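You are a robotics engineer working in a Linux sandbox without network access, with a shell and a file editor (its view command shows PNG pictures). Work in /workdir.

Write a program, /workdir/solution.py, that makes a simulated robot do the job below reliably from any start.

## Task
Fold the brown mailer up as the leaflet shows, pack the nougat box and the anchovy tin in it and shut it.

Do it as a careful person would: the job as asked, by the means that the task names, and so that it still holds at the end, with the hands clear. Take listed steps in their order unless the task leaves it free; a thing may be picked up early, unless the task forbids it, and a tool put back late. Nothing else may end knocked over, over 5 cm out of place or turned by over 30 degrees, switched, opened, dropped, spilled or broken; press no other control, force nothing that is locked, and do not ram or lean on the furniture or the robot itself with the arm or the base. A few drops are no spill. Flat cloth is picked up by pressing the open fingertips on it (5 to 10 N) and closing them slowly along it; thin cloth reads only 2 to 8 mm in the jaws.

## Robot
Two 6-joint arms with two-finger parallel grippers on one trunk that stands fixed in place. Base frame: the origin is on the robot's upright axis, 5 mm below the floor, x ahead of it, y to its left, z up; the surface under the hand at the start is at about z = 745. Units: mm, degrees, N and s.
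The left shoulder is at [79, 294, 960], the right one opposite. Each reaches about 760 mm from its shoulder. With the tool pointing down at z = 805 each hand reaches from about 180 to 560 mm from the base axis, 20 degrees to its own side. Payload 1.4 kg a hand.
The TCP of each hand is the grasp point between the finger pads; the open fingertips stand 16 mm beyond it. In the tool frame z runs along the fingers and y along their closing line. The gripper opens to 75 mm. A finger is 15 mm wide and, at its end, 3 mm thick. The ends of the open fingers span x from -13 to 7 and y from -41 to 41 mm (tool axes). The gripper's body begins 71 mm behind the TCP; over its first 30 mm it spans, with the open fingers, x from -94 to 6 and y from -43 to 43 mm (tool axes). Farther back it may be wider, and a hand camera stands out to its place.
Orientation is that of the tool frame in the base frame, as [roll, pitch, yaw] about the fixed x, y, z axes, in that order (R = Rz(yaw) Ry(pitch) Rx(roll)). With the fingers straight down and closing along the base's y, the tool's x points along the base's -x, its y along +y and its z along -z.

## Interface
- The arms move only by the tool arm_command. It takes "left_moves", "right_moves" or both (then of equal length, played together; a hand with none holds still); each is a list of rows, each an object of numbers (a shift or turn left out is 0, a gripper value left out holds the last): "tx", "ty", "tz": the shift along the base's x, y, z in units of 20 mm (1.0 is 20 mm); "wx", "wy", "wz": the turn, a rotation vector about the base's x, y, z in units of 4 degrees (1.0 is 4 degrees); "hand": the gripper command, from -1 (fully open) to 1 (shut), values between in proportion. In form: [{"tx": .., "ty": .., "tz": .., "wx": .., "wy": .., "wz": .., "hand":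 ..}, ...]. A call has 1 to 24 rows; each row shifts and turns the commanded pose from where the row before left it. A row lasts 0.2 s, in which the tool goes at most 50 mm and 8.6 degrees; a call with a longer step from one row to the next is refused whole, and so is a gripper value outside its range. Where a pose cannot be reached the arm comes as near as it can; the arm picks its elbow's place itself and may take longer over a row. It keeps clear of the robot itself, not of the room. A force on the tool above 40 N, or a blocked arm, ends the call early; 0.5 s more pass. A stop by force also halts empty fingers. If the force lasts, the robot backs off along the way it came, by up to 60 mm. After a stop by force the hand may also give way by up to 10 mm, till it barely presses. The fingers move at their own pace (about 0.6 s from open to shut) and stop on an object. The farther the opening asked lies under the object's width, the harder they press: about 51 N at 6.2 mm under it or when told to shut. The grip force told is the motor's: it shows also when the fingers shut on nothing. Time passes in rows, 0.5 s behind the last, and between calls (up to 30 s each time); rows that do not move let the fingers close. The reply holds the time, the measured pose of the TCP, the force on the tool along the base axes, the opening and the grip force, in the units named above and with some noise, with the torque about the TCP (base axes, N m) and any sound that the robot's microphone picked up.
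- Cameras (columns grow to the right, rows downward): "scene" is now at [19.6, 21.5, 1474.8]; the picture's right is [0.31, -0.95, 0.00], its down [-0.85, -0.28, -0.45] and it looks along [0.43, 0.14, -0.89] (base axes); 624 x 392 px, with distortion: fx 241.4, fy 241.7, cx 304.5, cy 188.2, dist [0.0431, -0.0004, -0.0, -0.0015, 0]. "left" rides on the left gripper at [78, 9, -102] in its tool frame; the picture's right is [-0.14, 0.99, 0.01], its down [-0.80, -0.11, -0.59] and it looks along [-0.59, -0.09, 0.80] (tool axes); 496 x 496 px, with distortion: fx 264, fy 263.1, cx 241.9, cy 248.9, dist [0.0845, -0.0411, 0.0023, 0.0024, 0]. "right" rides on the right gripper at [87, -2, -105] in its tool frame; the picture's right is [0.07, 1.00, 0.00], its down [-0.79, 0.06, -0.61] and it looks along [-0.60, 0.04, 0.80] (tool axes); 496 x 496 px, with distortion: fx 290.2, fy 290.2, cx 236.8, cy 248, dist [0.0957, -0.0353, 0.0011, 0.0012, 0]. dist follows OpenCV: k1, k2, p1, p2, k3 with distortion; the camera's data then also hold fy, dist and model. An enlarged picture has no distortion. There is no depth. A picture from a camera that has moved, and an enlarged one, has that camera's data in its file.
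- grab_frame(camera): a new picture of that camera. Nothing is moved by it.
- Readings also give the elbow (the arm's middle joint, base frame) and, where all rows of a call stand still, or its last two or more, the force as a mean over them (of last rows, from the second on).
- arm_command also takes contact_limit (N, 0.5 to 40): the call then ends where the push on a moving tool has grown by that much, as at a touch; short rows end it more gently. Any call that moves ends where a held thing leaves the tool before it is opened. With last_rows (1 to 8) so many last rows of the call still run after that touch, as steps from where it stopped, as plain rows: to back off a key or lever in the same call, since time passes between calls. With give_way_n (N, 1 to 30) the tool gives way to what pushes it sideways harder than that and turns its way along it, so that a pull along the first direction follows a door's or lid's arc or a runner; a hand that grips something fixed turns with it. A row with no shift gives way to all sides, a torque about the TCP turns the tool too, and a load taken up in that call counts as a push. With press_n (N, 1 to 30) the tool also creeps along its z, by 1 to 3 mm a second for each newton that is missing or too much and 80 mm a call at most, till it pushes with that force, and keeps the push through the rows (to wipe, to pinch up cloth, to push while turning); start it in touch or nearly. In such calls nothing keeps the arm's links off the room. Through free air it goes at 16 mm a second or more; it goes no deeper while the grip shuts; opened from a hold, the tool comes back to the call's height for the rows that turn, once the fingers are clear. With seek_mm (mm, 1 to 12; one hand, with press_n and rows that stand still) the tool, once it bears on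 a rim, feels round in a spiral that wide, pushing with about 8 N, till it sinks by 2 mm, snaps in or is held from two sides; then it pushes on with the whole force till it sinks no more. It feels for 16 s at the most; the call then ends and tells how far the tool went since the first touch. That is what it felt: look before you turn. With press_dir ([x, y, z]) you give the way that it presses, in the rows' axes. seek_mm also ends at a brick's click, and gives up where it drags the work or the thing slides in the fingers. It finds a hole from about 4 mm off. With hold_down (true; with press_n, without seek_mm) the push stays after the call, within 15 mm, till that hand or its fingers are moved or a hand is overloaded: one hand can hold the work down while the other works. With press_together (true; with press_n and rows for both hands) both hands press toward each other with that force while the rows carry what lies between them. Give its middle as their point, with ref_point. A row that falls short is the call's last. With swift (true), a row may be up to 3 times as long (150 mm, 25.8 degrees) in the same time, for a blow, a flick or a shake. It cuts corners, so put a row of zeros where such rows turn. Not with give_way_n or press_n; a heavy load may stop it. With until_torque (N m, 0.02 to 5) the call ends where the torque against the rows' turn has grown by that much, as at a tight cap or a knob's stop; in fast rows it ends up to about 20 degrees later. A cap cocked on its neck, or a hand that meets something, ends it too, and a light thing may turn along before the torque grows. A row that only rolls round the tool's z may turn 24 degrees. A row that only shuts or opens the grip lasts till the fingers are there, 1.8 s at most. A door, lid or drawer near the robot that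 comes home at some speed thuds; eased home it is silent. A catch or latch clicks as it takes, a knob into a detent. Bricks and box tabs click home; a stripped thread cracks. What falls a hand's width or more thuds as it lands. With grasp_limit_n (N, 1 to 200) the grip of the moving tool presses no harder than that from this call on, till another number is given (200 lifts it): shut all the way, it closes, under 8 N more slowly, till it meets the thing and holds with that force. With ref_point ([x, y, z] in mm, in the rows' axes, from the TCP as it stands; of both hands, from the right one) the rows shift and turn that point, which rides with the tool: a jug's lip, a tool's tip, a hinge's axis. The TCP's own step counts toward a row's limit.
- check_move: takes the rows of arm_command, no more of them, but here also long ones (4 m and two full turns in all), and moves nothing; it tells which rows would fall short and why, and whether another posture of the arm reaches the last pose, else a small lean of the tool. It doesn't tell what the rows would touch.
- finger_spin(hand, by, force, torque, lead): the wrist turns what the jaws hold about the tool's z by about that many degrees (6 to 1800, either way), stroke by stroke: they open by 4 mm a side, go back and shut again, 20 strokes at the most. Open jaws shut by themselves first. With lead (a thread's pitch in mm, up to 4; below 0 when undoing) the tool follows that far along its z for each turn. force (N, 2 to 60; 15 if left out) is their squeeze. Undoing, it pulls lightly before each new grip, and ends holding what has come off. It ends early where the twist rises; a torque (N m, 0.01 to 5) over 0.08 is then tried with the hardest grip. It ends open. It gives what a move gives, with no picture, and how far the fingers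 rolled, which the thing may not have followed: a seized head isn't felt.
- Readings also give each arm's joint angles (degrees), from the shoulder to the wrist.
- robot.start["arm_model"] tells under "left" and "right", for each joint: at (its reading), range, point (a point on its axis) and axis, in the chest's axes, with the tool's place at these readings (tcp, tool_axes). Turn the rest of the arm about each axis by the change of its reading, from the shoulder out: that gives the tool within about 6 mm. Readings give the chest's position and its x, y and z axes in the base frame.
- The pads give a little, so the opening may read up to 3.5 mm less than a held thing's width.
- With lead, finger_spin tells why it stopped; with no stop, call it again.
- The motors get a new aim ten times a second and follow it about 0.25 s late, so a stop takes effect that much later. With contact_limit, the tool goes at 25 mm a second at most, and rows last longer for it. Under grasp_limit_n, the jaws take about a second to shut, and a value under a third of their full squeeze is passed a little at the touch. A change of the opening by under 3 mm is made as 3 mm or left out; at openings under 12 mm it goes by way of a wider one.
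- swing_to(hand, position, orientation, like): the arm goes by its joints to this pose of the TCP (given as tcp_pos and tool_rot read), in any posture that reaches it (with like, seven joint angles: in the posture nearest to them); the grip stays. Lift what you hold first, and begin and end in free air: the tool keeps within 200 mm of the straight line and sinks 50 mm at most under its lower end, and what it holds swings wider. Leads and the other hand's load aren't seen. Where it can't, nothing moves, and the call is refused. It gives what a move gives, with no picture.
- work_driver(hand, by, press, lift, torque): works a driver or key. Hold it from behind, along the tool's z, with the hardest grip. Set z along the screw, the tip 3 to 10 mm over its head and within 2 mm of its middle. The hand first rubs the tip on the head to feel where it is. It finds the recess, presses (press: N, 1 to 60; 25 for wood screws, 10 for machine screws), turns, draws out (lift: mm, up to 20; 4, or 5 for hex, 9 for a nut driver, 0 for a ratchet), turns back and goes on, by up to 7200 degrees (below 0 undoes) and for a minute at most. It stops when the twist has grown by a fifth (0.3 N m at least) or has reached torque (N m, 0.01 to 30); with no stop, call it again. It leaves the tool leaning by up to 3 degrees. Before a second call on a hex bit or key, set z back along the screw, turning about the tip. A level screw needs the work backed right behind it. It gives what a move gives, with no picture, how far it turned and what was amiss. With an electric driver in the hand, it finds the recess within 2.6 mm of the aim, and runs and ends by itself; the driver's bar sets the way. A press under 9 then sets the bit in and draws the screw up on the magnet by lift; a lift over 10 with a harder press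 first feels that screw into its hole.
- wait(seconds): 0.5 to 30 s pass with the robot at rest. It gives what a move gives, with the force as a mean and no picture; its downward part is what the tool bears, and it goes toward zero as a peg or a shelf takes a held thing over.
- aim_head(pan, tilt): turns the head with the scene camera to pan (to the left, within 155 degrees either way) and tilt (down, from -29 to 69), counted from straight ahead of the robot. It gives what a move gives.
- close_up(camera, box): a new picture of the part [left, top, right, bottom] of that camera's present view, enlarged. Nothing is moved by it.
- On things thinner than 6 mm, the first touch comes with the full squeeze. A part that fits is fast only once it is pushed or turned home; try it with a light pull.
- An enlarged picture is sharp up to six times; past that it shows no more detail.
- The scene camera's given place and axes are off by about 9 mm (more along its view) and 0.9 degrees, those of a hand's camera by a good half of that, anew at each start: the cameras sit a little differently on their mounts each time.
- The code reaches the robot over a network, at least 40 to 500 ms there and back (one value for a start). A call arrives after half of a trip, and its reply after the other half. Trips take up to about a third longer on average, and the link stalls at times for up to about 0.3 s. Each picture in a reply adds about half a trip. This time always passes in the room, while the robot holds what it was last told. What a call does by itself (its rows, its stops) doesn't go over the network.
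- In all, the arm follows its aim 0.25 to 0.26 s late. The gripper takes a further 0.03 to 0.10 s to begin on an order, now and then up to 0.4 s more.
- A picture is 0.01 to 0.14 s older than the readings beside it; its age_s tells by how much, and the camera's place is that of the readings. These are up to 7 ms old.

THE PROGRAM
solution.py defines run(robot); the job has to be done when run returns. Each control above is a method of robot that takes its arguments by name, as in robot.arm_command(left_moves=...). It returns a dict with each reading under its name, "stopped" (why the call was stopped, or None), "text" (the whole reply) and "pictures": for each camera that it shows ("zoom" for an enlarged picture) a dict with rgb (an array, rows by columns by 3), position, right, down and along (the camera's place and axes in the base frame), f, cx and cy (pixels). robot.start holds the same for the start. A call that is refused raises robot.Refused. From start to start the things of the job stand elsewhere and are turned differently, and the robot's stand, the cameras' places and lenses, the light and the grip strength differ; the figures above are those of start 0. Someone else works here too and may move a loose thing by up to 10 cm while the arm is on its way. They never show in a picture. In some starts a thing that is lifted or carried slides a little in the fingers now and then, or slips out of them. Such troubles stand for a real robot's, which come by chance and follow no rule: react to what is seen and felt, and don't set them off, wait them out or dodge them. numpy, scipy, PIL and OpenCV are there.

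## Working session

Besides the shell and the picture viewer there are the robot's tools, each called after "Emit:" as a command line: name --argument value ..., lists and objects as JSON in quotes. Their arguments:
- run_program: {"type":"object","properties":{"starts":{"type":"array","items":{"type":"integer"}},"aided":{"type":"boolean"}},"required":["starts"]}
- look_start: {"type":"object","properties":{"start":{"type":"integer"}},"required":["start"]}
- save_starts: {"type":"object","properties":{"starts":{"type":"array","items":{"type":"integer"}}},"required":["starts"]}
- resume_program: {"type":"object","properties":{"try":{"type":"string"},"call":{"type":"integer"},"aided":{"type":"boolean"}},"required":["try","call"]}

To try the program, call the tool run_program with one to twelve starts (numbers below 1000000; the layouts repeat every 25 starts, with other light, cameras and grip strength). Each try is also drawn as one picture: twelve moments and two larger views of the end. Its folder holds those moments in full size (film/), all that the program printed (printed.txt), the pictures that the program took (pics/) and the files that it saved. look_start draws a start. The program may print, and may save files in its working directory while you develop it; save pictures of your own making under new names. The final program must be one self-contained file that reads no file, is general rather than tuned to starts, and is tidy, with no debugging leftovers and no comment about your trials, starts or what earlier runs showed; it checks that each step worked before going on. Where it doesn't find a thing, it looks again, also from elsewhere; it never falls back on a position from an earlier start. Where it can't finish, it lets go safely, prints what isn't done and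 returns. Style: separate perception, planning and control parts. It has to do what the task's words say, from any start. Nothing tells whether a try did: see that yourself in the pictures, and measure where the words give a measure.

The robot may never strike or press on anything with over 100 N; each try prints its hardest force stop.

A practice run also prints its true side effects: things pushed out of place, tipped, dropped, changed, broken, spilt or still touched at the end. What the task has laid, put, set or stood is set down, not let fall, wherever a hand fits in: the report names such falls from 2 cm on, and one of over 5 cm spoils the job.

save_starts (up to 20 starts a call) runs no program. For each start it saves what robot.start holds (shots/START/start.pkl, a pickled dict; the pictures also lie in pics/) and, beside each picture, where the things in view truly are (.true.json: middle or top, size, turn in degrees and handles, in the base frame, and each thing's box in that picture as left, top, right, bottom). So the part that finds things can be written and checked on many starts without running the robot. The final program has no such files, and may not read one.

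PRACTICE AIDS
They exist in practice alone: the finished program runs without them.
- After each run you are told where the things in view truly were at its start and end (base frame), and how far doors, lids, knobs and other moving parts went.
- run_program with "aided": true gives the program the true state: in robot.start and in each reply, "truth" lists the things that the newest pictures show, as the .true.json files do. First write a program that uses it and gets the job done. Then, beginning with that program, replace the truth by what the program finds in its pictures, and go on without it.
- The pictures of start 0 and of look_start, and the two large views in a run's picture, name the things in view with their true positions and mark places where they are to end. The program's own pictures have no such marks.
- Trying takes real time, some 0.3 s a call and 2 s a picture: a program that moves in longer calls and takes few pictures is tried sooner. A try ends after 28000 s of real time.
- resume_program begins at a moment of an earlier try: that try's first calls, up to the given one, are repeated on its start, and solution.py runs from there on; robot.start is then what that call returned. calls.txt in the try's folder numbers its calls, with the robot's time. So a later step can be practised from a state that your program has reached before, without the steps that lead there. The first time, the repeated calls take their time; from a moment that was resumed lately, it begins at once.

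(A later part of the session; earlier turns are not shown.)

Emit:
run_program --starts '[7000,7002,7005,7006,7009,7011,7014,7015,7017,7018,7020,7021]'

```text
start 7000: the program ran to its end; ended at 1318 s after 650 calls; force stops 0; side effects: none; picture: runs/089_start7000/film.png
truly, at the start (base frame, mm): brown mailer middle [375.0, 78.0, 747.0], turned -71.0 degrees; nougat box middle [330.0, 462.0, 754.0], turned 44.0 degrees; brown mailer inside top [379.0, 80.0, 748.0], turned -71.0 degrees; anchovy tin middle [382.0, -292.0, 755.0], turned 9.0 degrees; brown mailer left inner wall middle [312.0, 259.0, 747.0], turned to 0.0 degrees (shut 90.0, open 0.0); brown mailer left wall top middle [323.0, 227.0, 747.0], turned to 0.0 degrees (shut 90.0, open 0.0); brown mailer right front ear middle [334.0, -56.0, 747.0], turned to -0.0 degrees (shut 90.0, open 0.0); brown mailer front wall middle [296.0, 51.0, 747.0], turned to 0.0 degrees (shut 90.0, open 0.0); brown mailer left outer wall middle [334.0, 195.0, 747.0], turned to -0.0 degrees (shut 90.0, open 0.0); brown mailer left back ear middle [416.0, 213.0, 747.0], turned to 0.0 degrees (shut 90.0, open 0.0); brown mailer left front ear middle [259.0, 158.0, 747.0], turned to -0.0 degrees (shut 90.0, open 0.0); brown mailer right outer wall middle [416.0, -39.0, 747.0], turned to -0.0 degrees (shut 90.0, open 0.0); brown mailer right wall top middle [427.0, -71.0, 747.0], turned to 0.0 degrees (shut 90.0, open 0.0); brown mailer right inner wall middle [438.0, -102.0, 747.0], turned to 0.0 degrees (shut 90.0, open 0.0); brown mailer left lid wing middle [499.0, 232.0, 747.0], turned to 0.0 degrees (shut 90.0, open 0.0); brown mailer back wall middle [455.0, 106.0, 747.0], turned to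 -0.0 degrees (shut 90.0, open 0.0)
truly, at the end (base frame, mm): nougat box middle [409.0, 12.0, 757.0], turned 0.0 degrees; brown mailer left front ear middle [318.0, -19.0, 776.0], turned to 89.5 degrees (shut 90.0, open 0.0); brown mailer left wall top middle [318.0, 11.0, 808.0], turned to 92.6 degrees (shut 90.0, open 0.0); brown mailer front wall middle [408.0, -44.0, 777.0], turned to 89.1 degrees (shut 90.0, open 0.0); brown mailer tuck flap middle [408.0, -40.0, 776.0], turned to 88.3 degrees (shut 90.0, open 0.0); brown mailer left lid wing middle [327.0, 12.0, 783.0], turned to 92.3 degrees (shut 90.0, open 0.0); brown mailer left outer wall middle [315.0, 11.0, 777.0], turned to 89.6 degrees (shut 90.0, open 0.0); brown mailer left inner wall middle [322.0, 11.0, 777.0], turned to 86.7 degrees (shut 90.0, open 0.0); brown mailer lid middle [408.0, 11.0, 805.0], turned to 91.3 degrees (shut 90.0, open 0.0); brown mailer back wall middle [408.0, 64.0, 777.0], turned to 91.2 degrees (shut 90.0, open 0.0); brown mailer right front ear middle [498.0, -20.0, 776.0], turned to 89.5 degrees (shut 90.0, open 0.0); brown mailer right wall top middle [498.0, 11.0, 808.0], turned to 92.7 degrees (shut 90.0, open 0.0); mailer leaflet middle [630.0, -290.0, 878.0], turned -102.0 degrees; brown mailer right lid wing middle [489.0, 12.0, 783.0], turned to 92.4 degrees (shut 90.0, open 0.0); brown mailer right inner wall middle [495.0, 11.0, 777.0], turned to 86.6 degrees (shut 90.0, open 0.0); brown mailer right outer wall middle [502.0, 11.0, 777.0], turned to 89.6 degrees (shut 90.0, open 0.0)
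truly, parts that move: brown mailer left inner wall turns from 90 (shut) to 0 (open) degrees: 0 at the start, 0 to 109.5 on the way, 86.7 at the end; brown mailer left wall top turns from 90 (shut) to 0 (open) degrees: 0 at the start, 0 to 99.3 on the way, 92.6 at the end; brown mailer right front ear turns from 90 (shut) to 0 (open) degrees: -0 at the start, -76.8 to 153.8 on the way, 89.5 at the end; brown mailer front wall turns from 90 (shut) to 0 (open) degrees: 0 at the start, 0 to 160.6 on the way, 89.1 at the end; brown mailer left outer wall turns from 90 (shut) to 0 (open) degrees: -0 at the start, -0 to 90.4 on the way, 89.6 at the end; brown mailer left back ear turns from 90 (shut) to 0 (open) degrees: 0 at the start, -74.5 to 146.4 on the way, 89.5 at the end; brown mailer left front ear turns from 90 (shut) to 0 (open) degrees: -0 at the start, -76.8 to 146.5 on the way, 89.5 at the end; brown mailer right outer wall turns from 90 (shut) to 0 (open) degrees: -0 at the start, -0 to 90.4 on the way, 89.6 at the end
The mailer is folded, packed and shut.

start 7002: the program ran to its end; ended at 1433 s after 690 calls; force stops 0; side effects: none; picture: runs/089_start7002/film.png
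truly, at the start (base frame, mm): brown mailer middle [462.0, 202.0, 738.0], turned -100.0 degrees; nougat box middle [468.0, 492.0, 745.0], turned 17.0 degrees; brown mailer inside top [465.0, 201.0, 740.0], turned -100.0 degrees; anchovy tin middle [459.0, -78.0, 746.0], turned 162.0 degrees; brown mailer left front ear middle [400.0, 329.0, 738.0], turned to -0.0 degrees (shut 90.0, open 0.0); brown mailer left outer wall middle [484.0, 324.0, 738.0], turned to -0.0 degrees (shut 90.0, open 0.0); brown mailer front wall middle [379.0, 217.0, 738.0], turned to 0.0 degrees (shut 90.0, open 0.0); brown mailer left wall top middle [490.0, 357.0, 738.0], turned to 0.0 degrees (shut 90.0, open 0.0); brown mailer left inner wall middle [496.0, 390.0, 738.0], turned to 0.0 degrees (shut 90.0, open 0.0); brown mailer left back ear middle [564.0, 299.0, 738.0], turned to 0.0 degrees (shut 90.0, open 0.0); brown mailer right front ear middle [359.0, 105.0, 738.0], turned to -0.0 degrees (shut 90.0, open 0.0); brown mailer back wall middle [545.0, 187.0, 738.0], turned to -0.0 degrees (shut 90.0, open 0.0); brown mailer right outer wall middle [439.0, 80.0, 738.0], turned to -0.0 degrees (shut 90.0, open 0.0); brown mailer left lid wing middle [645.0, 275.0, 738.0], turned to 0.0 degrees (shut 90.0, open 0.0); brown mailer right wall top middle [433.0, 47.0, 738.0], turned to 0.0 degrees (shut 90.0, open 0.0); brown mailer right back ear middle [523.0, 75.0, 738.0], turned to -0.0 degrees (shut 90.0, open 0.0)
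truly, at the end (base frame, mm): nougat box middle [428.0, 21.0, 748.0], turned 1.0 degrees; brown mailer left front ear middle [339.0, -12.0, 768.0], turned to 89.5 degrees (shut 90.0, open 0.0); brown mailer left wall top middle [338.0, 19.0, 799.0], turned to 93.1 degrees (shut 90.0, open 0.0); brown mailer front wall middle [429.0, -35.0, 768.0], turned to 89.2 degrees (shut 90.0, open 0.0); brown mailer tuck flap middle [429.0, -32.0, 768.0], turned to 88.3 degrees (shut 90.0, open 0.0); brown mailer left lid wing middle [348.0, 20.0, 775.0], turned to 94.2 degrees (shut 90.0, open 0.0); brown mailer left outer wall middle [335.0, 19.0, 769.0], turned to 89.6 degrees (shut 90.0, open 0.0); brown mailer left inner wall middle [342.0, 19.0, 769.0], turned to 86.3 degrees (shut 90.0, open 0.0); brown mailer lid middle [429.0, 20.0, 797.0], turned to 91.3 degrees (shut 90.0, open 0.0); brown mailer back wall middle [428.0, 73.0, 769.0], turned to 91.2 degrees (shut 90.0, open 0.0); brown mailer right front ear middle [519.0, -10.0, 768.0], turned to 89.5 degrees (shut 90.0, open 0.0); brown mailer right wall top middle [519.0, 21.0, 799.0], turned to 92.8 degrees (shut 90.0, open 0.0); brown mailer right lid wing middle [511.0, 22.0, 774.0], turned to 90.1 degrees (shut 90.0, open 0.0); brown mailer right inner wall middle [515.0, 21.0, 769.0], turned to 86.5 degrees (shut 90.0, open 0.0); brown mailer right outer wall middle [522.0, 21.0, 769.0], turned to 89.6 degrees (shut 90.0, open 0.0)
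truly, parts that move: brown mailer left front ear turns from 90 (shut) to 0 (open) degrees: -0 at the start, -74.7 to 143.4 on the way, 89.5 at the end; brown mailer left outer wall turns from 90 (shut) to 0 (open) degrees: -0 at the start, -0 to 90.4 on the way, 89.6 at the end; brown mailer front wall turns from 90 (shut) to 0 (open) degrees: 0 at the start, 0 to 160 on the way, 89.2 at the end; brown mailer left wall top turns from 90 (shut) to 0 (open) degrees: 0 at the start, 0 to 99.6 on the way, 93.1 at the end; brown mailer left inner wall turns from 90 (shut) to 0 (open) degrees: 0 at the start, 0 to 106.8 on the way, 86.3 at the end; brown mailer left back ear turns from 90 (shut) to 0 (open) degrees: 0 at the start, -72.3 to 147.8 on the way, 89.5 at the end; brown mailer right front ear turns from 90 (shut) to 0 (open) degrees: -0 at the start, -74.7 to 145.8 on the way, 89.5 at the end; brown mailer back wall turns from 90 (shut) to 0 (open) degrees: -0 at the start, -0 to 159.2 on the way, 91.2 at the end
The mailer is folded, packed and shut.

start 7005: the program ran to its end; ended at 1478 s after 741 calls; force stops 0; side effects: none; picture: runs/089_start7005/film.png
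truly, at the start (base frame, mm): brown mailer middle [450.0, -121.0, 748.0], turned -107.0 degrees; nougat box middle [595.0, 167.0, 755.0], turned 126.0 degrees; brown mailer inside top [454.0, -122.0, 750.0], turned -107.0 degrees; anchovy tin middle [374.0, -380.0, 756.0], turned -35.0 degrees; brown mailer right inner wall middle [394.0, -304.0, 748.0], turned to 0.0 degrees (shut 90.0, open 0.0); brown mailer right wall top middle [404.0, -272.0, 748.0], turned to 0.0 degrees (shut 90.0, open 0.0); brown mailer right outer wall middle [414.0, -240.0, 748.0], turned to -0.0 degrees (shut 90.0, open 0.0); brown mailer right front ear middle [337.0, -205.0, 748.0], turned to -0.0 degrees (shut 90.0, open 0.0); brown mailer right back ear middle [496.0, -254.0, 748.0], turned to -0.0 degrees (shut 90.0, open 0.0); brown mailer front wall middle [370.0, -96.0, 748.0], turned to 0.0 degrees (shut 90.0, open 0.0); brown mailer right lid wing middle [580.0, -270.0, 748.0], turned to 0.0 degrees (shut 90.0, open 0.0); brown mailer back wall middle [531.0, -146.0, 748.0], turned to -0.0 degrees (shut 90.0, open 0.0); piston middle [388.0, 671.0, 771.0], turned -46.0 degrees; brown mailer lid middle [610.0, -170.0, 748.0], turned to -0.0 degrees (shut 90.0, open 0.0); steel barrel middle [528.0, 643.0, 792.0], turned -44.0 degrees; mailer leaflet middle [636.0, -547.0, 879.0], turned -113.0 degrees
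truly, at the end (base frame, mm): brown mailer middle [426.0, 17.0, 748.0], turned -6.0 degrees; nougat box middle [429.0, 16.0, 758.0], turned 174.0 degrees; anchovy tin middle [428.0, 15.0, 776.0], turned -6.0 degrees; brown mailer tuck flap middle [420.0, -37.0, 868.0], turned to 54.1 degrees (shut 90.0, open 0.0); brown mailer left lid wing middle [344.0, 23.0, 825.0], turned to 90.1 degrees (shut 90.0, open 0.0); brown mailer front wall middle [420.0, -36.0, 778.0], turned to 90.9 degrees (shut 90.0, open 0.0); brown mailer left wall top middle [337.0, 27.0, 809.0], turned to 92.7 degrees (shut 90.0, open 0.0); brown mailer lid middle [428.0, 29.0, 842.0], turned to 49.6 degrees (shut 90.0, open 0.0); brown mailer left outer wall middle [333.0, 27.0, 779.0], turned to 89.6 degrees (shut 90.0, open 0.0); brown mailer left inner wall middle [340.0, 26.0, 779.0], turned to 86.6 degrees (shut 90.0, open 0.0); brown mailer right lid wing middle [507.0, 6.0, 825.0], turned to 92.2 degrees (shut 90.0, open 0.0); brown mailer back wall middle [432.0, 70.0, 779.0], turned to 91.2 degrees (shut 90.0, open 0.0); brown mailer right wall top middle [516.0, 7.0, 809.0], turned to 92.8 degrees (shut 90.0, open 0.0); brown mailer right inner wall middle [512.0, 8.0, 779.0], turned to 86.5 degrees (shut 90.0, open 0.0); brown mailer right outer wall middle [519.0, 7.0, 779.0], turned to 89.6 degrees (shut 90.0, open 0.0); piston middle [388.0, 671.0, 771.0], turned -46.0 degrees
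truly, parts that move: brown mailer right inner wall turns from 90 (shut) to 0 (open) degrees: 0 at the start, 0 to 99.4 on the way, 86.5 at the end; brown mailer right wall top turns from 90 (shut) to 0 (open) degrees: 0 at the start, 0 to 99.6 on the way, 92.8 at the end; brown mailer right outer wall turns from 90 (shut) to 0 (open) degrees: -0 at the start, -0 to 90.4 on the way, 89.6 at the end; brown mailer right front ear turns from 90 (shut) to 0 (open) degrees: -0 at the start, -74 to 146.4 on the way, 89.5 at the end; brown mailer right back ear turns from 90 (shut) to 0 (open) degrees: -0 at the start, -74.1 to 145.8 on the way, 89.5 at the end; brown mailer front wall turns from 90 (shut) to 0 (open) degrees: 0 at the start, 0 to 159.7 on the way, 90.9 at the end; brown mailer right lid wing turns from 90 (shut) to 0 (open) degrees: 0 at the start, 0 to 159 on the way, 92.2 at the end; brown mailer back wall turns from 90 (shut) to 0 (open) degrees: -0 at the start, -0 to 159.8 on the way, 91.2 at the end
Stopped: it did not take. Not done: shut the lid.

start 7006: the program ran to its end; ended at 1540 s after 727 calls; force stops 1, the hardest at 40 N; side effects: none; picture: runs/089_start7006/film.png
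truly, at the start (base frame, mm): brown mailer middle [292.0, 138.0, 743.0], turned -70.0 degrees; nougat box middle [241.0, 533.0, 750.0], turned -19.0 degrees; brown mailer inside top [295.0, 139.0, 744.0], turned -70.0 degrees; anchovy tin middle [387.0, -98.0, 750.0], turned 12.0 degrees; brown mailer right front ear middle [251.0, 3.0, 743.0], turned to -0.0 degrees (shut 90.0, open 0.0); brown mailer right outer wall middle [333.0, 21.0, 743.0], turned to -0.0 degrees (shut 90.0, open 0.0); brown mailer front wall middle [212.0, 109.0, 743.0], turned to 0.0 degrees (shut 90.0, open 0.0); brown mailer right wall top middle [344.0, -11.0, 743.0], turned to 0.0 degrees (shut 90.0, open 0.0); brown mailer right inner wall middle [356.0, -42.0, 743.0], turned to 0.0 degrees (shut 90.0, open 0.0); brown mailer right back ear middle [408.0, 58.0, 743.0], turned to -0.0 degrees (shut 90.0, open 0.0); brown mailer left wall top middle [239.0, 286.0, 743.0], turned to 0.0 degrees (shut 90.0, open 0.0); brown mailer left outer wall middle [250.0, 254.0, 743.0], turned to -0.0 degrees (shut 90.0, open 0.0); brown mailer left inner wall middle [228.0, 318.0, 743.0], turned to 0.0 degrees (shut 90.0, open 0.0); brown mailer left back ear middle [332.0, 273.0, 743.0], turned to 0.0 degrees (shut 90.0, open 0.0); brown mailer back wall middle [371.0, 166.0, 743.0], turned to -0.0 degrees (shut 90.0, open 0.0); brown mailer left front ear middle [175.0, 217.0, 743.0], turned to -0.0 degrees (shut 90.0, open 0.0)
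truly, at the end (base frame, mm): nougat box middle [411.0, 8.0, 753.0], turned 0.0 degrees; brown mailer left front ear middle [321.0, -21.0, 772.0], turned to 89.5 degrees (shut 90.0, open 0.0); brown mailer front wall middle [411.0, -45.0, 773.0], turned to 89.4 degrees (shut 90.0, open 0.0); brown mailer left wall top middle [321.0, 10.0, 803.0], turned to 93.1 degrees (shut 90.0, open 0.0); brown mailer tuck flap middle [411.0, -42.0, 772.0], turned to 88.1 degrees (shut 90.0, open 0.0); brown mailer left lid wing middle [329.0, 11.0, 779.0], turned to 90.4 degrees (shut 90.0, open 0.0); brown mailer left outer wall middle [318.0, 10.0, 773.0], turned to 89.6 degrees (shut 90.0, open 0.0); brown mailer left inner wall middle [325.0, 10.0, 773.0], turned to 86.2 degrees (shut 90.0, open 0.0); brown mailer lid middle [411.0, 10.0, 801.0], turned to 91.5 degrees (shut 90.0, open 0.0); brown mailer right front ear middle [501.0, -22.0, 772.0], turned to 89.5 degrees (shut 90.0, open 0.0); brown mailer back wall middle [411.0, 63.0, 773.0], turned to 91.1 degrees (shut 90.0, open 0.0); brown mailer right wall top middle [501.0, 9.0, 803.0], turned to 92.7 degrees (shut 90.0, open 0.0); brown mailer right lid wing middle [492.0, 10.0, 779.0], turned to 91.7 degrees (shut 90.0, open 0.0); brown mailer right inner wall middle [497.0, 9.0, 773.0], turned to 86.6 degrees (shut 90.0, open 0.0); brown mailer right outer wall middle [505.0, 9.0, 773.0], turned to 89.6 degrees (shut 90.0, open 0.0); mailer leaflet middle [659.0, -139.0, 874.0], turned -91.0 degrees
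truly, parts that move: brown mailer right front ear turns from 90 (shut) to 0 (open) degrees: -0 at the start, -72.5 to 148.1 on the way, 89.5 at the end; brown mailer right outer wall turns from 90 (shut) to 0 (open) degrees: -0 at the start, -0 to 90.4 on the way, 89.6 at the end; brown mailer front wall turns from 90 (shut) to 0 (open) degrees: 0 at the start, 0 to 159.2 on the way, 89.4 at the end; brown mailer right wall top turns from 90 (shut) to 0 (open) degrees: 0 at the start, 0 to 99.2 on the way, 92.7 at the end; brown mailer right inner wall turns from 90 (shut) to 0 (open) degrees: 0 at the start, 0 to 110.7 on the way, 86.6 at the end; brown mailer right back ear turns from 90 (shut) to 0 (open) degrees: -0 at the start, -72.1 to 149.6 on the way, 89.5 at the end; brown mailer left wall top turns from 90 (shut) to 0 (open) degrees: 0 at the start, 0 to 99.6 on the way, 93.1 at the end; brown mailer left outer wall turns from 90 (shut) to 0 (open) degrees: -0 at the start, -0 to 90.4 on the way, 89.6 at the end
The mailer is folded, packed and shut.

start 7009: the program ran to its end; ended at 1834 s after 741 calls; force stops 0; side effects: none; picture: runs/089_start7009/film.png
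truly, at the start (base frame, mm): brown mailer middle [362.0, 42.0, 746.0], turned -78.0 degrees; nougat box middle [373.0, -394.0, 753.0], turned 135.0 degrees; brown mailer inside top [366.0, 43.0, 747.0], turned -78.0 degrees; anchovy tin middle [453.0, 316.0, 755.0], turned -49.0 degrees; brown mailer left front ear middle [258.0, 137.0, 746.0], turned to -0.0 degrees (shut 90.0, open 0.0); brown mailer left outer wall middle [337.0, 164.0, 746.0], turned to -0.0 degrees (shut 90.0, open 0.0); brown mailer left wall top middle [330.0, 197.0, 746.0], turned to 0.0 degrees (shut 90.0, open 0.0); brown mailer front wall middle [280.0, 25.0, 746.0], turned to 0.0 degrees (shut 90.0, open 0.0); brown mailer left inner wall middle [324.0, 230.0, 746.0], turned to 0.0 degrees (shut 90.0, open 0.0); brown mailer left back ear middle [421.0, 171.0, 746.0], turned to 0.0 degrees (shut 90.0, open 0.0); brown mailer right front ear middle [304.0, -86.0, 746.0], turned to -0.0 degrees (shut 90.0, open 0.0); brown mailer back wall middle [445.0, 60.0, 746.0], turned to -0.0 degrees (shut 90.0, open 0.0); brown mailer right wall top middle [394.0, -112.0, 746.0], turned to -0.0 degrees (shut 90.0, open 0.0); brown mailer right outer wall middle [388.0, -79.0, 746.0], turned to -0.0 degrees (shut 90.0, open 0.0); brown mailer right inner wall middle [401.0, -145.0, 746.0], turned to 0.0 degrees (shut 90.0, open 0.0); brown mailer left lid wing middle [505.0, 179.0, 746.0], turned to 0.0 degrees (shut 90.0, open 0.0)
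truly, at the end (base frame, mm): anchovy tin middle [409.0, 6.0, 775.0], turned -1.0 degrees; brown mailer left front ear middle [317.0, -21.0, 775.0], turned to 89.5 degrees (shut 90.0, open 0.0); brown mailer front wall middle [407.0, -46.0, 776.0], turned to 89.3 degrees (shut 90.0, open 0.0); brown mailer left wall top middle [317.0, 10.0, 807.0], turned to 92.7 degrees (shut 90.0, open 0.0); brown mailer tuck flap middle [407.0, -43.0, 775.0], turned to 88.2 degrees (shut 90.0, open 0.0); brown mailer left lid wing middle [325.0, 11.0, 782.0], turned to 89.2 degrees (shut 90.0, open 0.0); brown mailer left outer wall middle [314.0, 10.0, 776.0], turned to 89.6 degrees (shut 90.0, open 0.0); brown mailer left inner wall middle [321.0, 10.0, 776.0], turned to 86.6 degrees (shut 90.0, open 0.0); brown mailer lid middle [408.0, 9.0, 804.0], turned to 91.4 degrees (shut 90.0, open 0.0); steel barrel middle [326.0, 645.0, 793.0], turned -144.0 degrees; brown mailer right front ear middle [497.0, -24.0, 775.0], turned to 89.5 degrees (shut 90.0, open 0.0); brown mailer back wall middle [408.0, 62.0, 776.0], turned to 91.1 degrees (shut 90.0, open 0.0); brown mailer right wall top middle [498.0, 7.0, 807.0], turned to 92.5 degrees (shut 90.0, open 0.0); brown mailer right lid wing middle [488.0, 8.0, 782.0], turned to 93.5 degrees (shut 90.0, open 0.0); brown mailer right inner wall middle [494.0, 7.0, 776.0], turned to 86.8 degrees (shut 90.0, open 0.0); brown mailer right outer wall middle [501.0, 7.0, 776.0], turned to 89.6 degrees (shut 90.0, open 0.0)
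truly, parts that move: brown mailer left front ear turns from 90 (shut) to 0 (open) degrees: -0 at the start, -75.2 to 148.8 on the way, 89.5 at the end; brown mailer left outer wall turns from 90 (shut) to 0 (open) degrees: -0 at the start, -0 to 90.4 on the way, 89.6 at the end; brown mailer left wall top turns from 90 (shut) to 0 (open) degrees: 0 at the start, 0 to 99.6 on the way, 92.7 at the end; brown mailer front wall turns from 90 (shut) to 0 (open) degrees: 0 at the start, 0 to 160.1 on the way, 89.3 at the end; brown mailer left inner wall turns from 90 (shut) to 0 (open) degrees: 0 at the start, 0 to 110.5 on the way, 86.6 at the end; brown mailer left back ear turns from 90 (shut) to 0 (open) degrees: 0 at the start, -73.1 to 149.6 on the way, 89.5 at the end; brown mailer right front ear turns from 90 (shut) to 0 (open) degrees: -0 at the start, -75.2 to 145.9 on the way, 89.5 at the end; brown mailer back wall turns from 90 (shut) to 0 (open) degrees: -0 at the start, -0 to 159.4 on the way, 91.1 at the end
The mailer is folded, packed and shut.

start 7011: the program ran to its end; ended at 1416 s after 723 calls; force stops 0; side effects: none; picture: runs/089_start7011/film.png
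truly, at the start (base frame, mm): brown mailer middle [428.0, -38.0, 740.0], turned -106.0 degrees; nougat box middle [328.0, -423.0, 747.0], turned 108.0 degrees; brown mailer inside top [432.0, -40.0, 742.0], turned -106.0 degrees; anchovy tin middle [599.0, 254.0, 749.0], turned 134.0 degrees; brown mailer right front ear middle [318.0, -126.0, 740.0], turned to -0.0 degrees (shut 90.0, open 0.0); piston middle [393.0, 679.0, 762.0], turned -108.0 degrees; brown mailer right outer wall middle [395.0, -158.0, 740.0], turned to -0.0 degrees (shut 90.0, open 0.0); brown mailer right wall top middle [386.0, -191.0, 740.0], turned to 0.0 degrees (shut 90.0, open 0.0); brown mailer right inner wall middle [377.0, -223.0, 740.0], turned to 0.0 degrees (shut 90.0, open 0.0); brown mailer front wall middle [347.0, -16.0, 740.0], turned to 0.0 degrees (shut 90.0, open 0.0); brown mailer right back ear middle [478.0, -170.0, 740.0], turned to -0.0 degrees (shut 90.0, open 0.0); steel barrel middle [522.0, 717.0, 789.0], turned -110.0 degrees; brown mailer back wall middle [510.0, -61.0, 740.0], turned to -0.0 degrees (shut 90.0, open 0.0); brown mailer left front ear middle [378.0, 93.0, 740.0], turned to -0.0 degrees (shut 90.0, open 0.0); brown mailer right lid wing middle [562.0, -184.0, 740.0], turned to 0.0 degrees (shut 90.0, open 0.0); brown mailer left outer wall middle [461.0, 81.0, 740.0], turned to -0.0 degrees (shut 90.0, open 0.0)
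truly, at the end (base frame, mm): anchovy tin middle [407.0, 10.0, 769.0], turned -179.0 degrees; brown mailer left front ear middle [317.0, -20.0, 770.0], turned to 89.5 degrees (shut 90.0, open 0.0); brown mailer left wall top middle [316.0, 11.0, 801.0], turned to 92.8 degrees (shut 90.0, open 0.0); brown mailer front wall middle [407.0, -41.0, 771.0], turned to 89.1 degrees (shut 90.0, open 0.0); brown mailer tuck flap middle [407.0, -38.0, 770.0], turned to 88.3 degrees (shut 90.0, open 0.0); brown mailer left lid wing middle [324.0, 12.0, 777.0], turned to 91.4 degrees (shut 90.0, open 0.0); brown mailer left outer wall middle [312.0, 11.0, 771.0], turned to 89.6 degrees (shut 90.0, open 0.0); brown mailer left inner wall middle [319.0, 11.0, 771.0], turned to 86.6 degrees (shut 90.0, open 0.0); brown mailer lid middle [406.0, 14.0, 799.0], turned to 91.3 degrees (shut 90.0, open 0.0); brown mailer right front ear middle [497.0, -14.0, 770.0], turned to 89.5 degrees (shut 90.0, open 0.0); brown mailer right wall top middle [496.0, 16.0, 801.0], turned to 92.1 degrees (shut 90.0, open 0.0); brown mailer back wall middle [404.0, 67.0, 771.0], turned to 91.2 degrees (shut 90.0, open 0.0); brown mailer right lid wing middle [487.0, 17.0, 777.0], turned to 92.1 degrees (shut 90.0, open 0.0); brown mailer right inner wall middle [492.0, 16.0, 771.0], turned to 87.2 degrees (shut 90.0, open 0.0); brown mailer right outer wall middle [499.0, 16.0, 771.0], turned to 89.6 degrees (shut 90.0, open 0.0); piston middle [393.0, 679.0, 762.0], turned -108.0 degrees
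truly, parts that move: brown mailer right front ear turns from 90 (shut) to 0 (open) degrees: -0 at the start, -70.5 to 146.3 on the way, 89.5 at the end; brown mailer right outer wall turns from 90 (shut) to 0 (open) degrees: -0 at the start, -0.1 to 90.4 on the way, 89.6 at the end; brown mailer right wall top turns from 90 (shut) to 0 (open) degrees: 0 at the start, -0.1 to 99.4 on the way, 92.1 at the end; brown mailer right inner wall turns from 90 (shut) to 0 (open) degrees: 0 at the start, 0 to 110.8 on the way, 87.2 at the end; brown mailer front wall turns from 90 (shut) to 0 (open) degrees: 0 at the start, 0 to 158.6 on the way, 89.1 at the end; brown mailer right back ear turns from 90 (shut) to 0 (open) degrees: -0 at the start, -76.9 to 150 on the way, 89.5 at the end; brown mailer back wall turns from 90 (shut) to 0 (open) degrees: -0 at the start, -0.3 to 160.6 on the way, 91.2 at the end; brown mailer left front ear turns from 90 (shut) to 0 (open) degrees: -0 at the start, -70.5 to 147.2 on the way, 89.5 at the end
The mailer is folded, packed and shut.

start 7014: the program ran to its end; ended at 1360 s after 657 calls; force stops 0; side effects: none; picture: runs/089_start7014/film.png
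truly, at the start (base frame, mm): brown mailer middle [476.0, 1.0, 742.0], turned -70.0 degrees; nougat box middle [548.0, -389.0, 749.0], turned -104.0 degrees; brown mailer inside top [480.0, 2.0, 744.0], turned -70.0 degrees; anchovy tin middle [548.0, 339.0, 751.0], turned 141.0 degrees; brown mailer right front ear middle [437.0, -134.0, 742.0], turned to -0.0 degrees (shut 90.0, open 0.0); brown mailer front wall middle [397.0, -28.0, 742.0], turned to 0.0 degrees (shut 90.0, open 0.0); brown mailer right outer wall middle [519.0, -115.0, 742.0], turned to -0.0 degrees (shut 90.0, open 0.0); brown mailer right wall top middle [530.0, -147.0, 742.0], turned to -0.0 degrees (shut 90.0, open 0.0); brown mailer right inner wall middle [542.0, -178.0, 742.0], turned to 0.0 degrees (shut 90.0, open 0.0); piston middle [275.0, 730.0, 765.0], turned -140.0 degrees; brown mailer left front ear middle [359.0, 79.0, 742.0], turned to -0.0 degrees (shut 90.0, open 0.0); brown mailer right back ear middle [593.0, -77.0, 742.0], turned to -0.0 degrees (shut 90.0, open 0.0); brown mailer back wall middle [555.0, 30.0, 742.0], turned to -0.0 degrees (shut 90.0, open 0.0); steel barrel middle [341.0, 778.0, 788.0], turned -40.0 degrees; brown mailer left outer wall middle [433.0, 117.0, 742.0], turned to -0.0 degrees (shut 90.0, open 0.0); brown mailer left inner wall middle [410.0, 180.0, 742.0], turned to 0.0 degrees (shut 90.0, open 0.0)
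truly, at the end (base frame, mm): anchovy tin middle [417.0, 5.0, 771.0], turned -180.0 degrees; brown mailer left wall top middle [324.0, 4.0, 803.0], turned to 92.8 degrees (shut 90.0, open 0.0); brown mailer front wall middle [414.0, -50.0, 773.0], turned to 89.4 degrees (shut 90.0, open 0.0); brown mailer tuck flap middle [414.0, -47.0, 772.0], turned to 88.1 degrees (shut 90.0, open 0.0); brown mailer left lid wing middle [332.0, 6.0, 779.0], turned to 89.5 degrees (shut 90.0, open 0.0); brown mailer left outer wall middle [320.0, 4.0, 773.0], turned to 89.6 degrees (shut 90.0, open 0.0); brown mailer left inner wall middle [327.0, 4.0, 773.0], turned to 86.5 degrees (shut 90.0, open 0.0); brown mailer lid middle [414.0, 5.0, 801.0], turned to 91.5 degrees (shut 90.0, open 0.0); brown mailer right front ear middle [504.0, -27.0, 772.0], turned to 89.5 degrees (shut 90.0, open 0.0); brown mailer right wall top middle [504.0, 4.0, 803.0], turned to 91.0 degrees (shut 90.0, open 0.0); brown mailer back wall middle [414.0, 58.0, 773.0], turned to 91.1 degrees (shut 90.0, open 0.0); brown mailer right lid wing middle [495.0, 5.0, 779.0], turned to 91.6 degrees (shut 90.0, open 0.0); brown mailer right inner wall middle [500.0, 4.0, 773.0], turned to 88.3 degrees (shut 90.0, open 0.0); brown mailer right outer wall middle [507.0, 4.0, 773.0], turned to 89.5 degrees (shut 90.0, open 0.0); piston middle [275.0, 730.0, 765.0], turned -140.0 degrees
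truly, parts that move: brown mailer right front ear turns from 90 (shut) to 0 (open) degrees: -0 at the start, -77.3 to 147.7 on the way, 89.5 at the end; brown mailer front wall turns from 90 (shut) to 0 (open) degrees: 0 at the start, 0 to 160.7 on the way, 89.4 at the end; brown mailer right outer wall turns from 90 (shut) to 0 (open) degrees: -0 at the start, -0 to 90.4 on the way, 89.5 at the end; brown mailer right wall top turns from 90 (shut) to 0 (open) degrees: -0 at the start, -0 to 98.5 on the way, 91 at the end; brown mailer right inner wall turns from 90 (shut) to 0 (open) degrees: 0 at the start, 0 to 111.3 on the way, 88.3 at the end; brown mailer left front ear turns from 90 (shut) to 0 (open) degrees: -0 at the start, -77.3 to 146.8 on the way, 89.5 at the end; brown mailer right back ear turns from 90 (shut) to 0 (open) degrees: -0 at the start, -75 to 147.7 on the way, 89.5 at the end; brown mailer back wall turns from 90 (shut) to 0 (open) degrees: -0 at the start, -0.4 to 160 on the way, 91.1 at the end
The mailer is folded, packed and shut.

start 7015: the program ran to its end; ended at 1445 s after 649 calls; force stops 0; side effects: none; picture: runs/089_start7015/film.png
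truly, at the start (base frame, mm): brown mailer middle [458.0, -8.0, 744.0], turned 35.0 degrees; nougat box middle [466.0, 341.0, 751.0], turned -27.0 degrees; brown mailer inside top [456.0, -5.0, 746.0], turned 35.0 degrees; anchovy tin middle [422.0, -328.0, 753.0], turned -137.0 degrees; brown mailer lid middle [362.0, 129.0, 744.0], turned to -0.0 degrees (shut 90.0, open 0.0); brown mailer tuck flap middle [316.0, 194.0, 744.0], turned to -0.0 degrees (shut 90.0, open 0.0); brown mailer right lid wing middle [447.0, 189.0, 744.0], turned to 0.0 degrees (shut 90.0, open 0.0); brown mailer back wall middle [410.0, 61.0, 744.0], turned to -0.0 degrees (shut 90.0, open 0.0); brown mailer left lid wing middle [276.0, 69.0, 744.0], turned to 0.0 degrees (shut 90.0, open 0.0); brown mailer left inner wall middle [302.0, -118.0, 744.0], turned to 0.0 degrees (shut 90.0, open 0.0); brown mailer right back ear middle [503.0, 125.0, 744.0], turned to 0.0 degrees (shut 90.0, open 0.0); brown mailer left wall top middle [329.0, -99.0, 744.0], turned to 0.0 degrees (shut 90.0, open 0.0); brown mailer left outer wall middle [357.0, -79.0, 744.0], turned to -0.0 degrees (shut 90.0, open 0.0); brown mailer left back ear middle [318.0, -5.0, 744.0], turned to 0.0 degrees (shut 90.0, open 0.0); brown mailer left front ear middle [413.0, -141.0, 744.0], turned to -0.0 degrees (shut 90.0, open 0.0); brown mailer right outer wall middle [560.0, 63.0, 744.0], turned to -0.0 degrees (shut 90.0, open 0.0)
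truly, at the end (base frame, mm): nougat box middle [401.0, 16.0, 754.0], turned 1.0 degrees; brown mailer left front ear middle [313.0, -17.0, 774.0], turned to 89.5 degrees (shut 90.0, open 0.0); brown mailer left wall top middle [312.0, 13.0, 805.0], turned to 92.6 degrees (shut 90.0, open 0.0); brown mailer front wall middle [404.0, -39.0, 774.0], turned to 89.2 degrees (shut 90.0, open 0.0); brown mailer tuck flap middle [404.0, -36.0, 773.0], turned to 88.2 degrees (shut 90.0, open 0.0); brown mailer left lid wing middle [321.0, 14.0, 780.0], turned to 91.1 degrees (shut 90.0, open 0.0); brown mailer left outer wall middle [309.0, 13.0, 775.0], turned to 89.6 degrees (shut 90.0, open 0.0); brown mailer left inner wall middle [316.0, 13.0, 775.0], turned to 86.7 degrees (shut 90.0, open 0.0); brown mailer lid middle [402.0, 15.0, 803.0], turned to 91.4 degrees (shut 90.0, open 0.0); brown mailer right front ear middle [493.0, -14.0, 774.0], turned to 89.5 degrees (shut 90.0, open 0.0); brown mailer back wall middle [401.0, 68.0, 775.0], turned to 91.2 degrees (shut 90.0, open 0.0); brown mailer right wall top middle [493.0, 17.0, 805.0], turned to 90.6 degrees (shut 90.0, open 0.0); brown mailer right lid wing middle [485.0, 18.0, 780.0], turned to 89.5 degrees (shut 90.0, open 0.0); brown mailer right inner wall middle [489.0, 17.0, 775.0], turned to 88.7 degrees (shut 90.0, open 0.0); brown mailer right outer wall middle [496.0, 17.0, 775.0], turned to 89.5 degrees (shut 90.0, open 0.0); steel barrel middle [380.0, 701.0, 788.0], turned -122.0 degrees
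truly, parts that move: brown mailer lid turns from 90 (shut) to 0 (open) degrees: -0 at the start, -99.3 to 91.4 on the way, 91.4 at the end; brown mailer tuck flap turns from 90 (shut) to 0 (open) degrees: -0 at the start, -12.6 to 117.2 on the way, 88.2 at the end; brown mailer right lid wing turns from 90 (shut) to 0 (open) degrees: 0 at the start, 0 to 154.1 on the way, 89.5 at the end; brown mailer back wall turns from 90 (shut) to 0 (open) degrees: -0 at the start, -0 to 160.2 on the way, 91.2 at the end; brown mailer left lid wing turns from 90 (shut) to 0 (open) degrees: 0 at the start, 0 to 156.8 on the way, 91.1 at the end; brown mailer left inner wall turns from 90 (shut) to 0 (open) degrees: 0 at the start, 0 to 106.5 on the way, 86.7 at the end; brown mailer right back ear turns from 90 (shut) to 0 (open) degrees: 0 at the start, -75.6 to 148.3 on the way, 89.5 at the end; brown mailer left wall top turns from 90 (shut) to 0 (open) degrees: 0 at the start, 0 to 98.6 on the way, 92.6 at the end
The mailer is folded, packed and shut.

start 7017: the program ran to its end; ended at 1409 s after 712 calls; force stops 0; side effects: none; picture: runs/089_start7017/film.png
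truly, at the start (base frame, mm): brown mailer middle [408.0, -27.0, 741.0], turned -93.0 degrees; nougat box middle [372.0, -348.0, 748.0], turned -54.0 degrees; brown mailer inside top [412.0, -27.0, 742.0], turned -93.0 degrees; anchovy tin middle [442.0, 347.0, 750.0], turned 32.0 degrees; brown mailer left inner wall middle [419.0, 164.0, 741.0], turned to 0.0 degrees (shut 90.0, open 0.0); brown mailer left wall top middle [417.0, 130.0, 741.0], turned to 0.0 degrees (shut 90.0, open 0.0); brown mailer left front ear middle [331.0, 91.0, 741.0], turned to -0.0 degrees (shut 90.0, open 0.0); brown mailer left outer wall middle [415.0, 97.0, 741.0], turned to -0.0 degrees (shut 90.0, open 0.0); brown mailer left back ear middle [497.0, 82.0, 741.0], turned to 0.0 degrees (shut 90.0, open 0.0); brown mailer front wall middle [324.0, -22.0, 741.0], turned to 0.0 degrees (shut 90.0, open 0.0); mailer leaflet middle [583.0, -455.0, 872.0], turned -108.0 degrees; brown mailer back wall middle [492.0, -32.0, 741.0], turned to -0.0 degrees (shut 90.0, open 0.0); brown mailer left lid wing middle [581.0, 67.0, 741.0], turned to 0.0 degrees (shut 90.0, open 0.0); brown mailer lid middle [575.0, -37.0, 741.0], turned to -0.0 degrees (shut 90.0, open 0.0); brown mailer right front ear middle [318.0, -136.0, 741.0], turned to -0.0 degrees (shut 90.0, open 0.0); brown mailer right outer wall middle [401.0, -151.0, 741.0], turned to -0.0 degrees (shut 90.0, open 0.0)
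truly, at the end (base frame, mm): anchovy tin middle [405.0, 0.0, 770.0], turned 0.0 degrees; brown mailer left front ear middle [311.0, -30.0, 770.0], turned to 89.5 degrees (shut 90.0, open 0.0); brown mailer left wall top middle [311.0, 0.0, 802.0], turned to 92.2 degrees (shut 90.0, open 0.0); brown mailer front wall middle [401.0, -54.0, 771.0], turned to 89.3 degrees (shut 90.0, open 0.0); brown mailer tuck flap middle [401.0, -51.0, 770.0], turned to 88.1 degrees (shut 90.0, open 0.0); brown mailer left lid wing middle [319.0, 2.0, 777.0], turned to 89.6 degrees (shut 90.0, open 0.0); brown mailer left outer wall middle [308.0, 0.0, 772.0], turned to 89.6 degrees (shut 90.0, open 0.0); brown mailer left inner wall middle [315.0, 0.0, 772.0], turned to 87.2 degrees (shut 90.0, open 0.0); brown mailer lid middle [401.0, 1.0, 800.0], turned to 91.4 degrees (shut 90.0, open 0.0); steel barrel middle [334.0, 630.0, 788.0], turned -46.0 degrees; brown mailer right front ear middle [491.0, -30.0, 770.0], turned to 89.5 degrees (shut 90.0, open 0.0); brown mailer right wall top middle [491.0, 0.0, 802.0], turned to 92.0 degrees (shut 90.0, open 0.0); brown mailer back wall middle [401.0, 54.0, 772.0], turned to 91.1 degrees (shut 90.0, open 0.0); brown mailer right lid wing middle [483.0, 2.0, 777.0], turned to 89.6 degrees (shut 90.0, open 0.0); brown mailer right inner wall middle [488.0, 0.0, 772.0], turned to 87.3 degrees (shut 90.0, open 0.0); brown mailer right outer wall middle [495.0, 0.0, 772.0], turned to 89.6 degrees (shut 90.0, open 0.0)
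truly, parts that move: brown mailer left inner wall turns from 90 (shut) to 0 (open) degrees: 0 at the start, 0 to 111 on the way, 87.2 at the end; brown mailer left wall top turns from 90 (shut) to 0 (open) degrees: 0 at the start, 0 to 99.7 on the way, 92.2 at the end; brown mailer left front ear turns from 90 (shut) to 0 (open) degrees: -0 at the start, -75.9 to 145.5 on the way, 89.5 at the end; brown mailer left outer wall turns from 90 (shut) to 0 (open) degrees: -0 at the start, -0 to 90.4 on the way, 89.6 at the end; brown mailer left back ear turns from 90 (shut) to 0 (open) degrees: 0 at the start, -72.1 to 148.9 on the way, 89.5 at the end; brown mailer front wall turns from 90 (shut) to 0 (open) degrees: 0 at the start, 0 to 160.3 on the way, 89.3 at the end; brown mailer back wall turns from 90 (shut) to 0 (open) degrees: -0 at the start, -0.1 to 159.1 on the way, 91.1 at the end; brown mailer left lid wing turns from 90 (shut) to 0 (open) degrees: 0 at the start, -0.3 to 155.2 on the way, 89.6 at the end
The mailer is folded, packed and shut.

start 7018: the program ran to its end; ended at 1579 s after 706 calls; force stops 0; side effects: none; picture: runs/089_start7018/film.png
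truly, at the start (base frame, mm): brown mailer middle [464.0, 137.0, 747.0], turned -78.0 degrees; nougat box middle [536.0, 508.0, 754.0], turned 24.0 degrees; brown mailer inside top [468.0, 138.0, 749.0], turned -78.0 degrees; anchovy tin middle [457.0, -228.0, 756.0], turned -164.0 degrees; brown mailer left front ear middle [359.0, 231.0, 747.0], turned to -0.0 degrees (shut 90.0, open 0.0); brown mailer left outer wall middle [438.0, 258.0, 747.0], turned to -0.0 degrees (shut 90.0, open 0.0); brown mailer left wall top middle [432.0, 291.0, 747.0], turned to 0.0 degrees (shut 90.0, open 0.0); brown mailer left inner wall middle [425.0, 324.0, 747.0], turned to 0.0 degrees (shut 90.0, open 0.0); brown mailer front wall middle [382.0, 120.0, 747.0], turned to 0.0 degrees (shut 90.0, open 0.0); brown mailer left back ear middle [522.0, 265.0, 747.0], turned to 0.0 degrees (shut 90.0, open 0.0); brown mailer back wall middle [547.0, 154.0, 747.0], turned to -0.0 degrees (shut 90.0, open 0.0); brown mailer right front ear middle [406.0, 9.0, 747.0], turned to -0.0 degrees (shut 90.0, open 0.0); brown mailer right outer wall middle [489.0, 16.0, 747.0], turned to -0.0 degrees (shut 90.0, open 0.0); brown mailer left lid wing middle [607.0, 274.0, 747.0], turned to 0.0 degrees (shut 90.0, open 0.0); brown mailer right wall top middle [496.0, -18.0, 747.0], turned to -0.0 degrees (shut 90.0, open 0.0); brown mailer lid middle [628.0, 171.0, 747.0], turned to -0.0 degrees (shut 90.0, open 0.0)
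truly, at the end (base frame, mm): nougat box middle [448.0, 17.0, 757.0], turned -1.0 degrees; brown mailer left wall top middle [358.0, 18.0, 808.0], turned to 92.9 degrees (shut 90.0, open 0.0); brown mailer front wall middle [448.0, -37.0, 778.0], turned to 89.1 degrees (shut 90.0, open 0.0); brown mailer tuck flap middle [448.0, -34.0, 777.0], turned to 88.3 degrees (shut 90.0, open 0.0); brown mailer left lid wing middle [367.0, 19.0, 784.0], turned to 92.3 degrees (shut 90.0, open 0.0); brown mailer left outer wall middle [355.0, 18.0, 778.0], turned to 89.6 degrees (shut 90.0, open 0.0); brown mailer left inner wall middle [362.0, 18.0, 778.0], turned to 86.4 degrees (shut 90.0, open 0.0); brown mailer lid middle [448.0, 17.0, 806.0], turned to 91.3 degrees (shut 90.0, open 0.0); brown mailer back wall middle [449.0, 70.0, 778.0], turned to 91.2 degrees (shut 90.0, open 0.0); brown mailer right front ear middle [538.0, -15.0, 777.0], turned to 89.5 degrees (shut 90.0, open 0.0); brown mailer right wall top middle [539.0, 16.0, 808.0], turned to 92.7 degrees (shut 90.0, open 0.0); brown mailer right lid wing middle [530.0, 17.0, 784.0], turned to 91.9 degrees (shut 90.0, open 0.0); brown mailer right inner wall middle [535.0, 16.0, 778.0], turned to 86.6 degrees (shut 90.0, open 0.0); brown mailer right outer wall middle [542.0, 16.0, 778.0], turned to 89.6 degrees (shut 90.0, open 0.0)
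truly, parts that move: brown mailer left front ear turns from 90 (shut) to 0 (open) degrees: -0 at the start, -76.6 to 147.1 on the way, 89.5 at the end; brown mailer left outer wall turns from 90 (shut) to 0 (open) degrees: -0 at the start, -0 to 90.4 on the way, 89.6 at the end; brown mailer left wall top turns from 90 (shut) to 0 (open) degrees: 0 at the start, -0.1 to 99.3 on the way, 92.9 at the end; brown mailer left inner wall turns from 90 (shut) to 0 (open) degrees: 0 at the start, -0.1 to 105.9 on the way, 86.4 at the end; brown mailer front wall turns from 90 (shut) to 0 (open) degrees: 0 at the start, 0 to 160.6 on the way, 89.1 at the end; brown mailer left back ear turns from 90 (shut) to 0 (open) degrees: 0 at the start, -74.2 to 149.3 on the way, 89.5 at the end; brown mailer back wall turns from 90 (shut) to 0 (open) degrees: -0 at the start, -0 to 159.8 on the way, 91.2 at the end; brown mailer right front ear turns from 90 (shut) to 0 (open) degrees: -0 at the start, -76.6 to 146.4 on the way, 89.5 at the end
The mailer is folded, packed and shut.

start 7020: the program ran to its end; ended at 1346 s after 681 calls; force stops 0; side effects: none; picture: runs/089_start7020/film.png
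truly, at the start (base frame, mm): brown mailer middle [393.0, 163.0, 732.0], turned -97.0 degrees; nougat box middle [301.0, 420.0, 739.0], turned -162.0 degrees; brown mailer inside top [396.0, 162.0, 733.0], turned -97.0 degrees; anchovy tin middle [385.0, -281.0, 740.0], turned -42.0 degrees; brown mailer left front ear middle [324.0, 286.0, 732.0], turned to -0.0 degrees (shut 90.0, open 0.0); brown mailer front wall middle [309.0, 173.0, 732.0], turned to 0.0 degrees (shut 90.0, open 0.0); brown mailer left outer wall middle [408.0, 286.0, 732.0], turned to -0.0 degrees (shut 90.0, open 0.0); brown mailer left wall top middle [412.0, 319.0, 732.0], turned to 0.0 degrees (shut 90.0, open 0.0); brown mailer left inner wall middle [416.0, 352.0, 732.0], turned to 0.0 degrees (shut 90.0, open 0.0); brown mailer left back ear middle [489.0, 265.0, 732.0], turned to 0.0 degrees (shut 90.0, open 0.0); brown mailer right front ear middle [296.0, 60.0, 732.0], turned to -0.0 degrees (shut 90.0, open 0.0); brown mailer back wall middle [477.0, 152.0, 732.0], turned to -0.0 degrees (shut 90.0, open 0.0); brown mailer right outer wall middle [377.0, 40.0, 732.0], turned to -0.0 degrees (shut 90.0, open 0.0); mailer leaflet middle [669.0, -228.0, 863.0], turned -95.0 degrees; brown mailer right wall top middle [373.0, 6.0, 732.0], turned to 0.0 degrees (shut 90.0, open 0.0); brown mailer right back ear middle [461.0, 40.0, 732.0], turned to -0.0 degrees (shut 90.0, open 0.0)
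truly, at the end (base frame, mm): nougat box middle [414.0, 21.0, 742.0], turned 180.0 degrees; brown mailer left front ear middle [322.0, -11.0, 761.0], turned to 89.5 degrees (shut 90.0, open 0.0); brown mailer front wall middle [412.0, -35.0, 762.0], turned to 89.2 degrees (shut 90.0, open 0.0); brown mailer left wall top middle [322.0, 19.0, 793.0], turned to 92.7 degrees (shut 90.0, open 0.0); brown mailer tuck flap middle [412.0, -32.0, 761.0], turned to 88.3 degrees (shut 90.0, open 0.0); brown mailer left lid wing middle [330.0, 20.0, 768.0], turned to 89.0 degrees (shut 90.0, open 0.0); brown mailer left outer wall middle [318.0, 19.0, 763.0], turned to 89.6 degrees (shut 90.0, open 0.0); brown mailer left inner wall middle [326.0, 19.0, 763.0], turned to 86.6 degrees (shut 90.0, open 0.0); brown mailer lid middle [412.0, 19.0, 791.0], turned to 91.3 degrees (shut 90.0, open 0.0); brown mailer right front ear middle [502.0, -12.0, 761.0], turned to 89.5 degrees (shut 90.0, open 0.0); brown mailer back wall middle [412.0, 72.0, 763.0], turned to 91.2 degrees (shut 90.0, open 0.0); brown mailer right wall top middle [502.0, 18.0, 793.0], turned to 91.7 degrees (shut 90.0, open 0.0); brown mailer right lid wing middle [494.0, 19.0, 768.0], turned to 90.3 degrees (shut 90.0, open 0.0); brown mailer right inner wall middle [498.0, 18.0, 763.0], turned to 87.7 degrees (shut 90.0, open 0.0); brown mailer right outer wall middle [505.0, 18.0, 763.0], turned to 89.6 degrees (shut 90.0, open 0.0); mailer leaflet middle [669.0, -228.0, 863.0], turned -95.0 degrees
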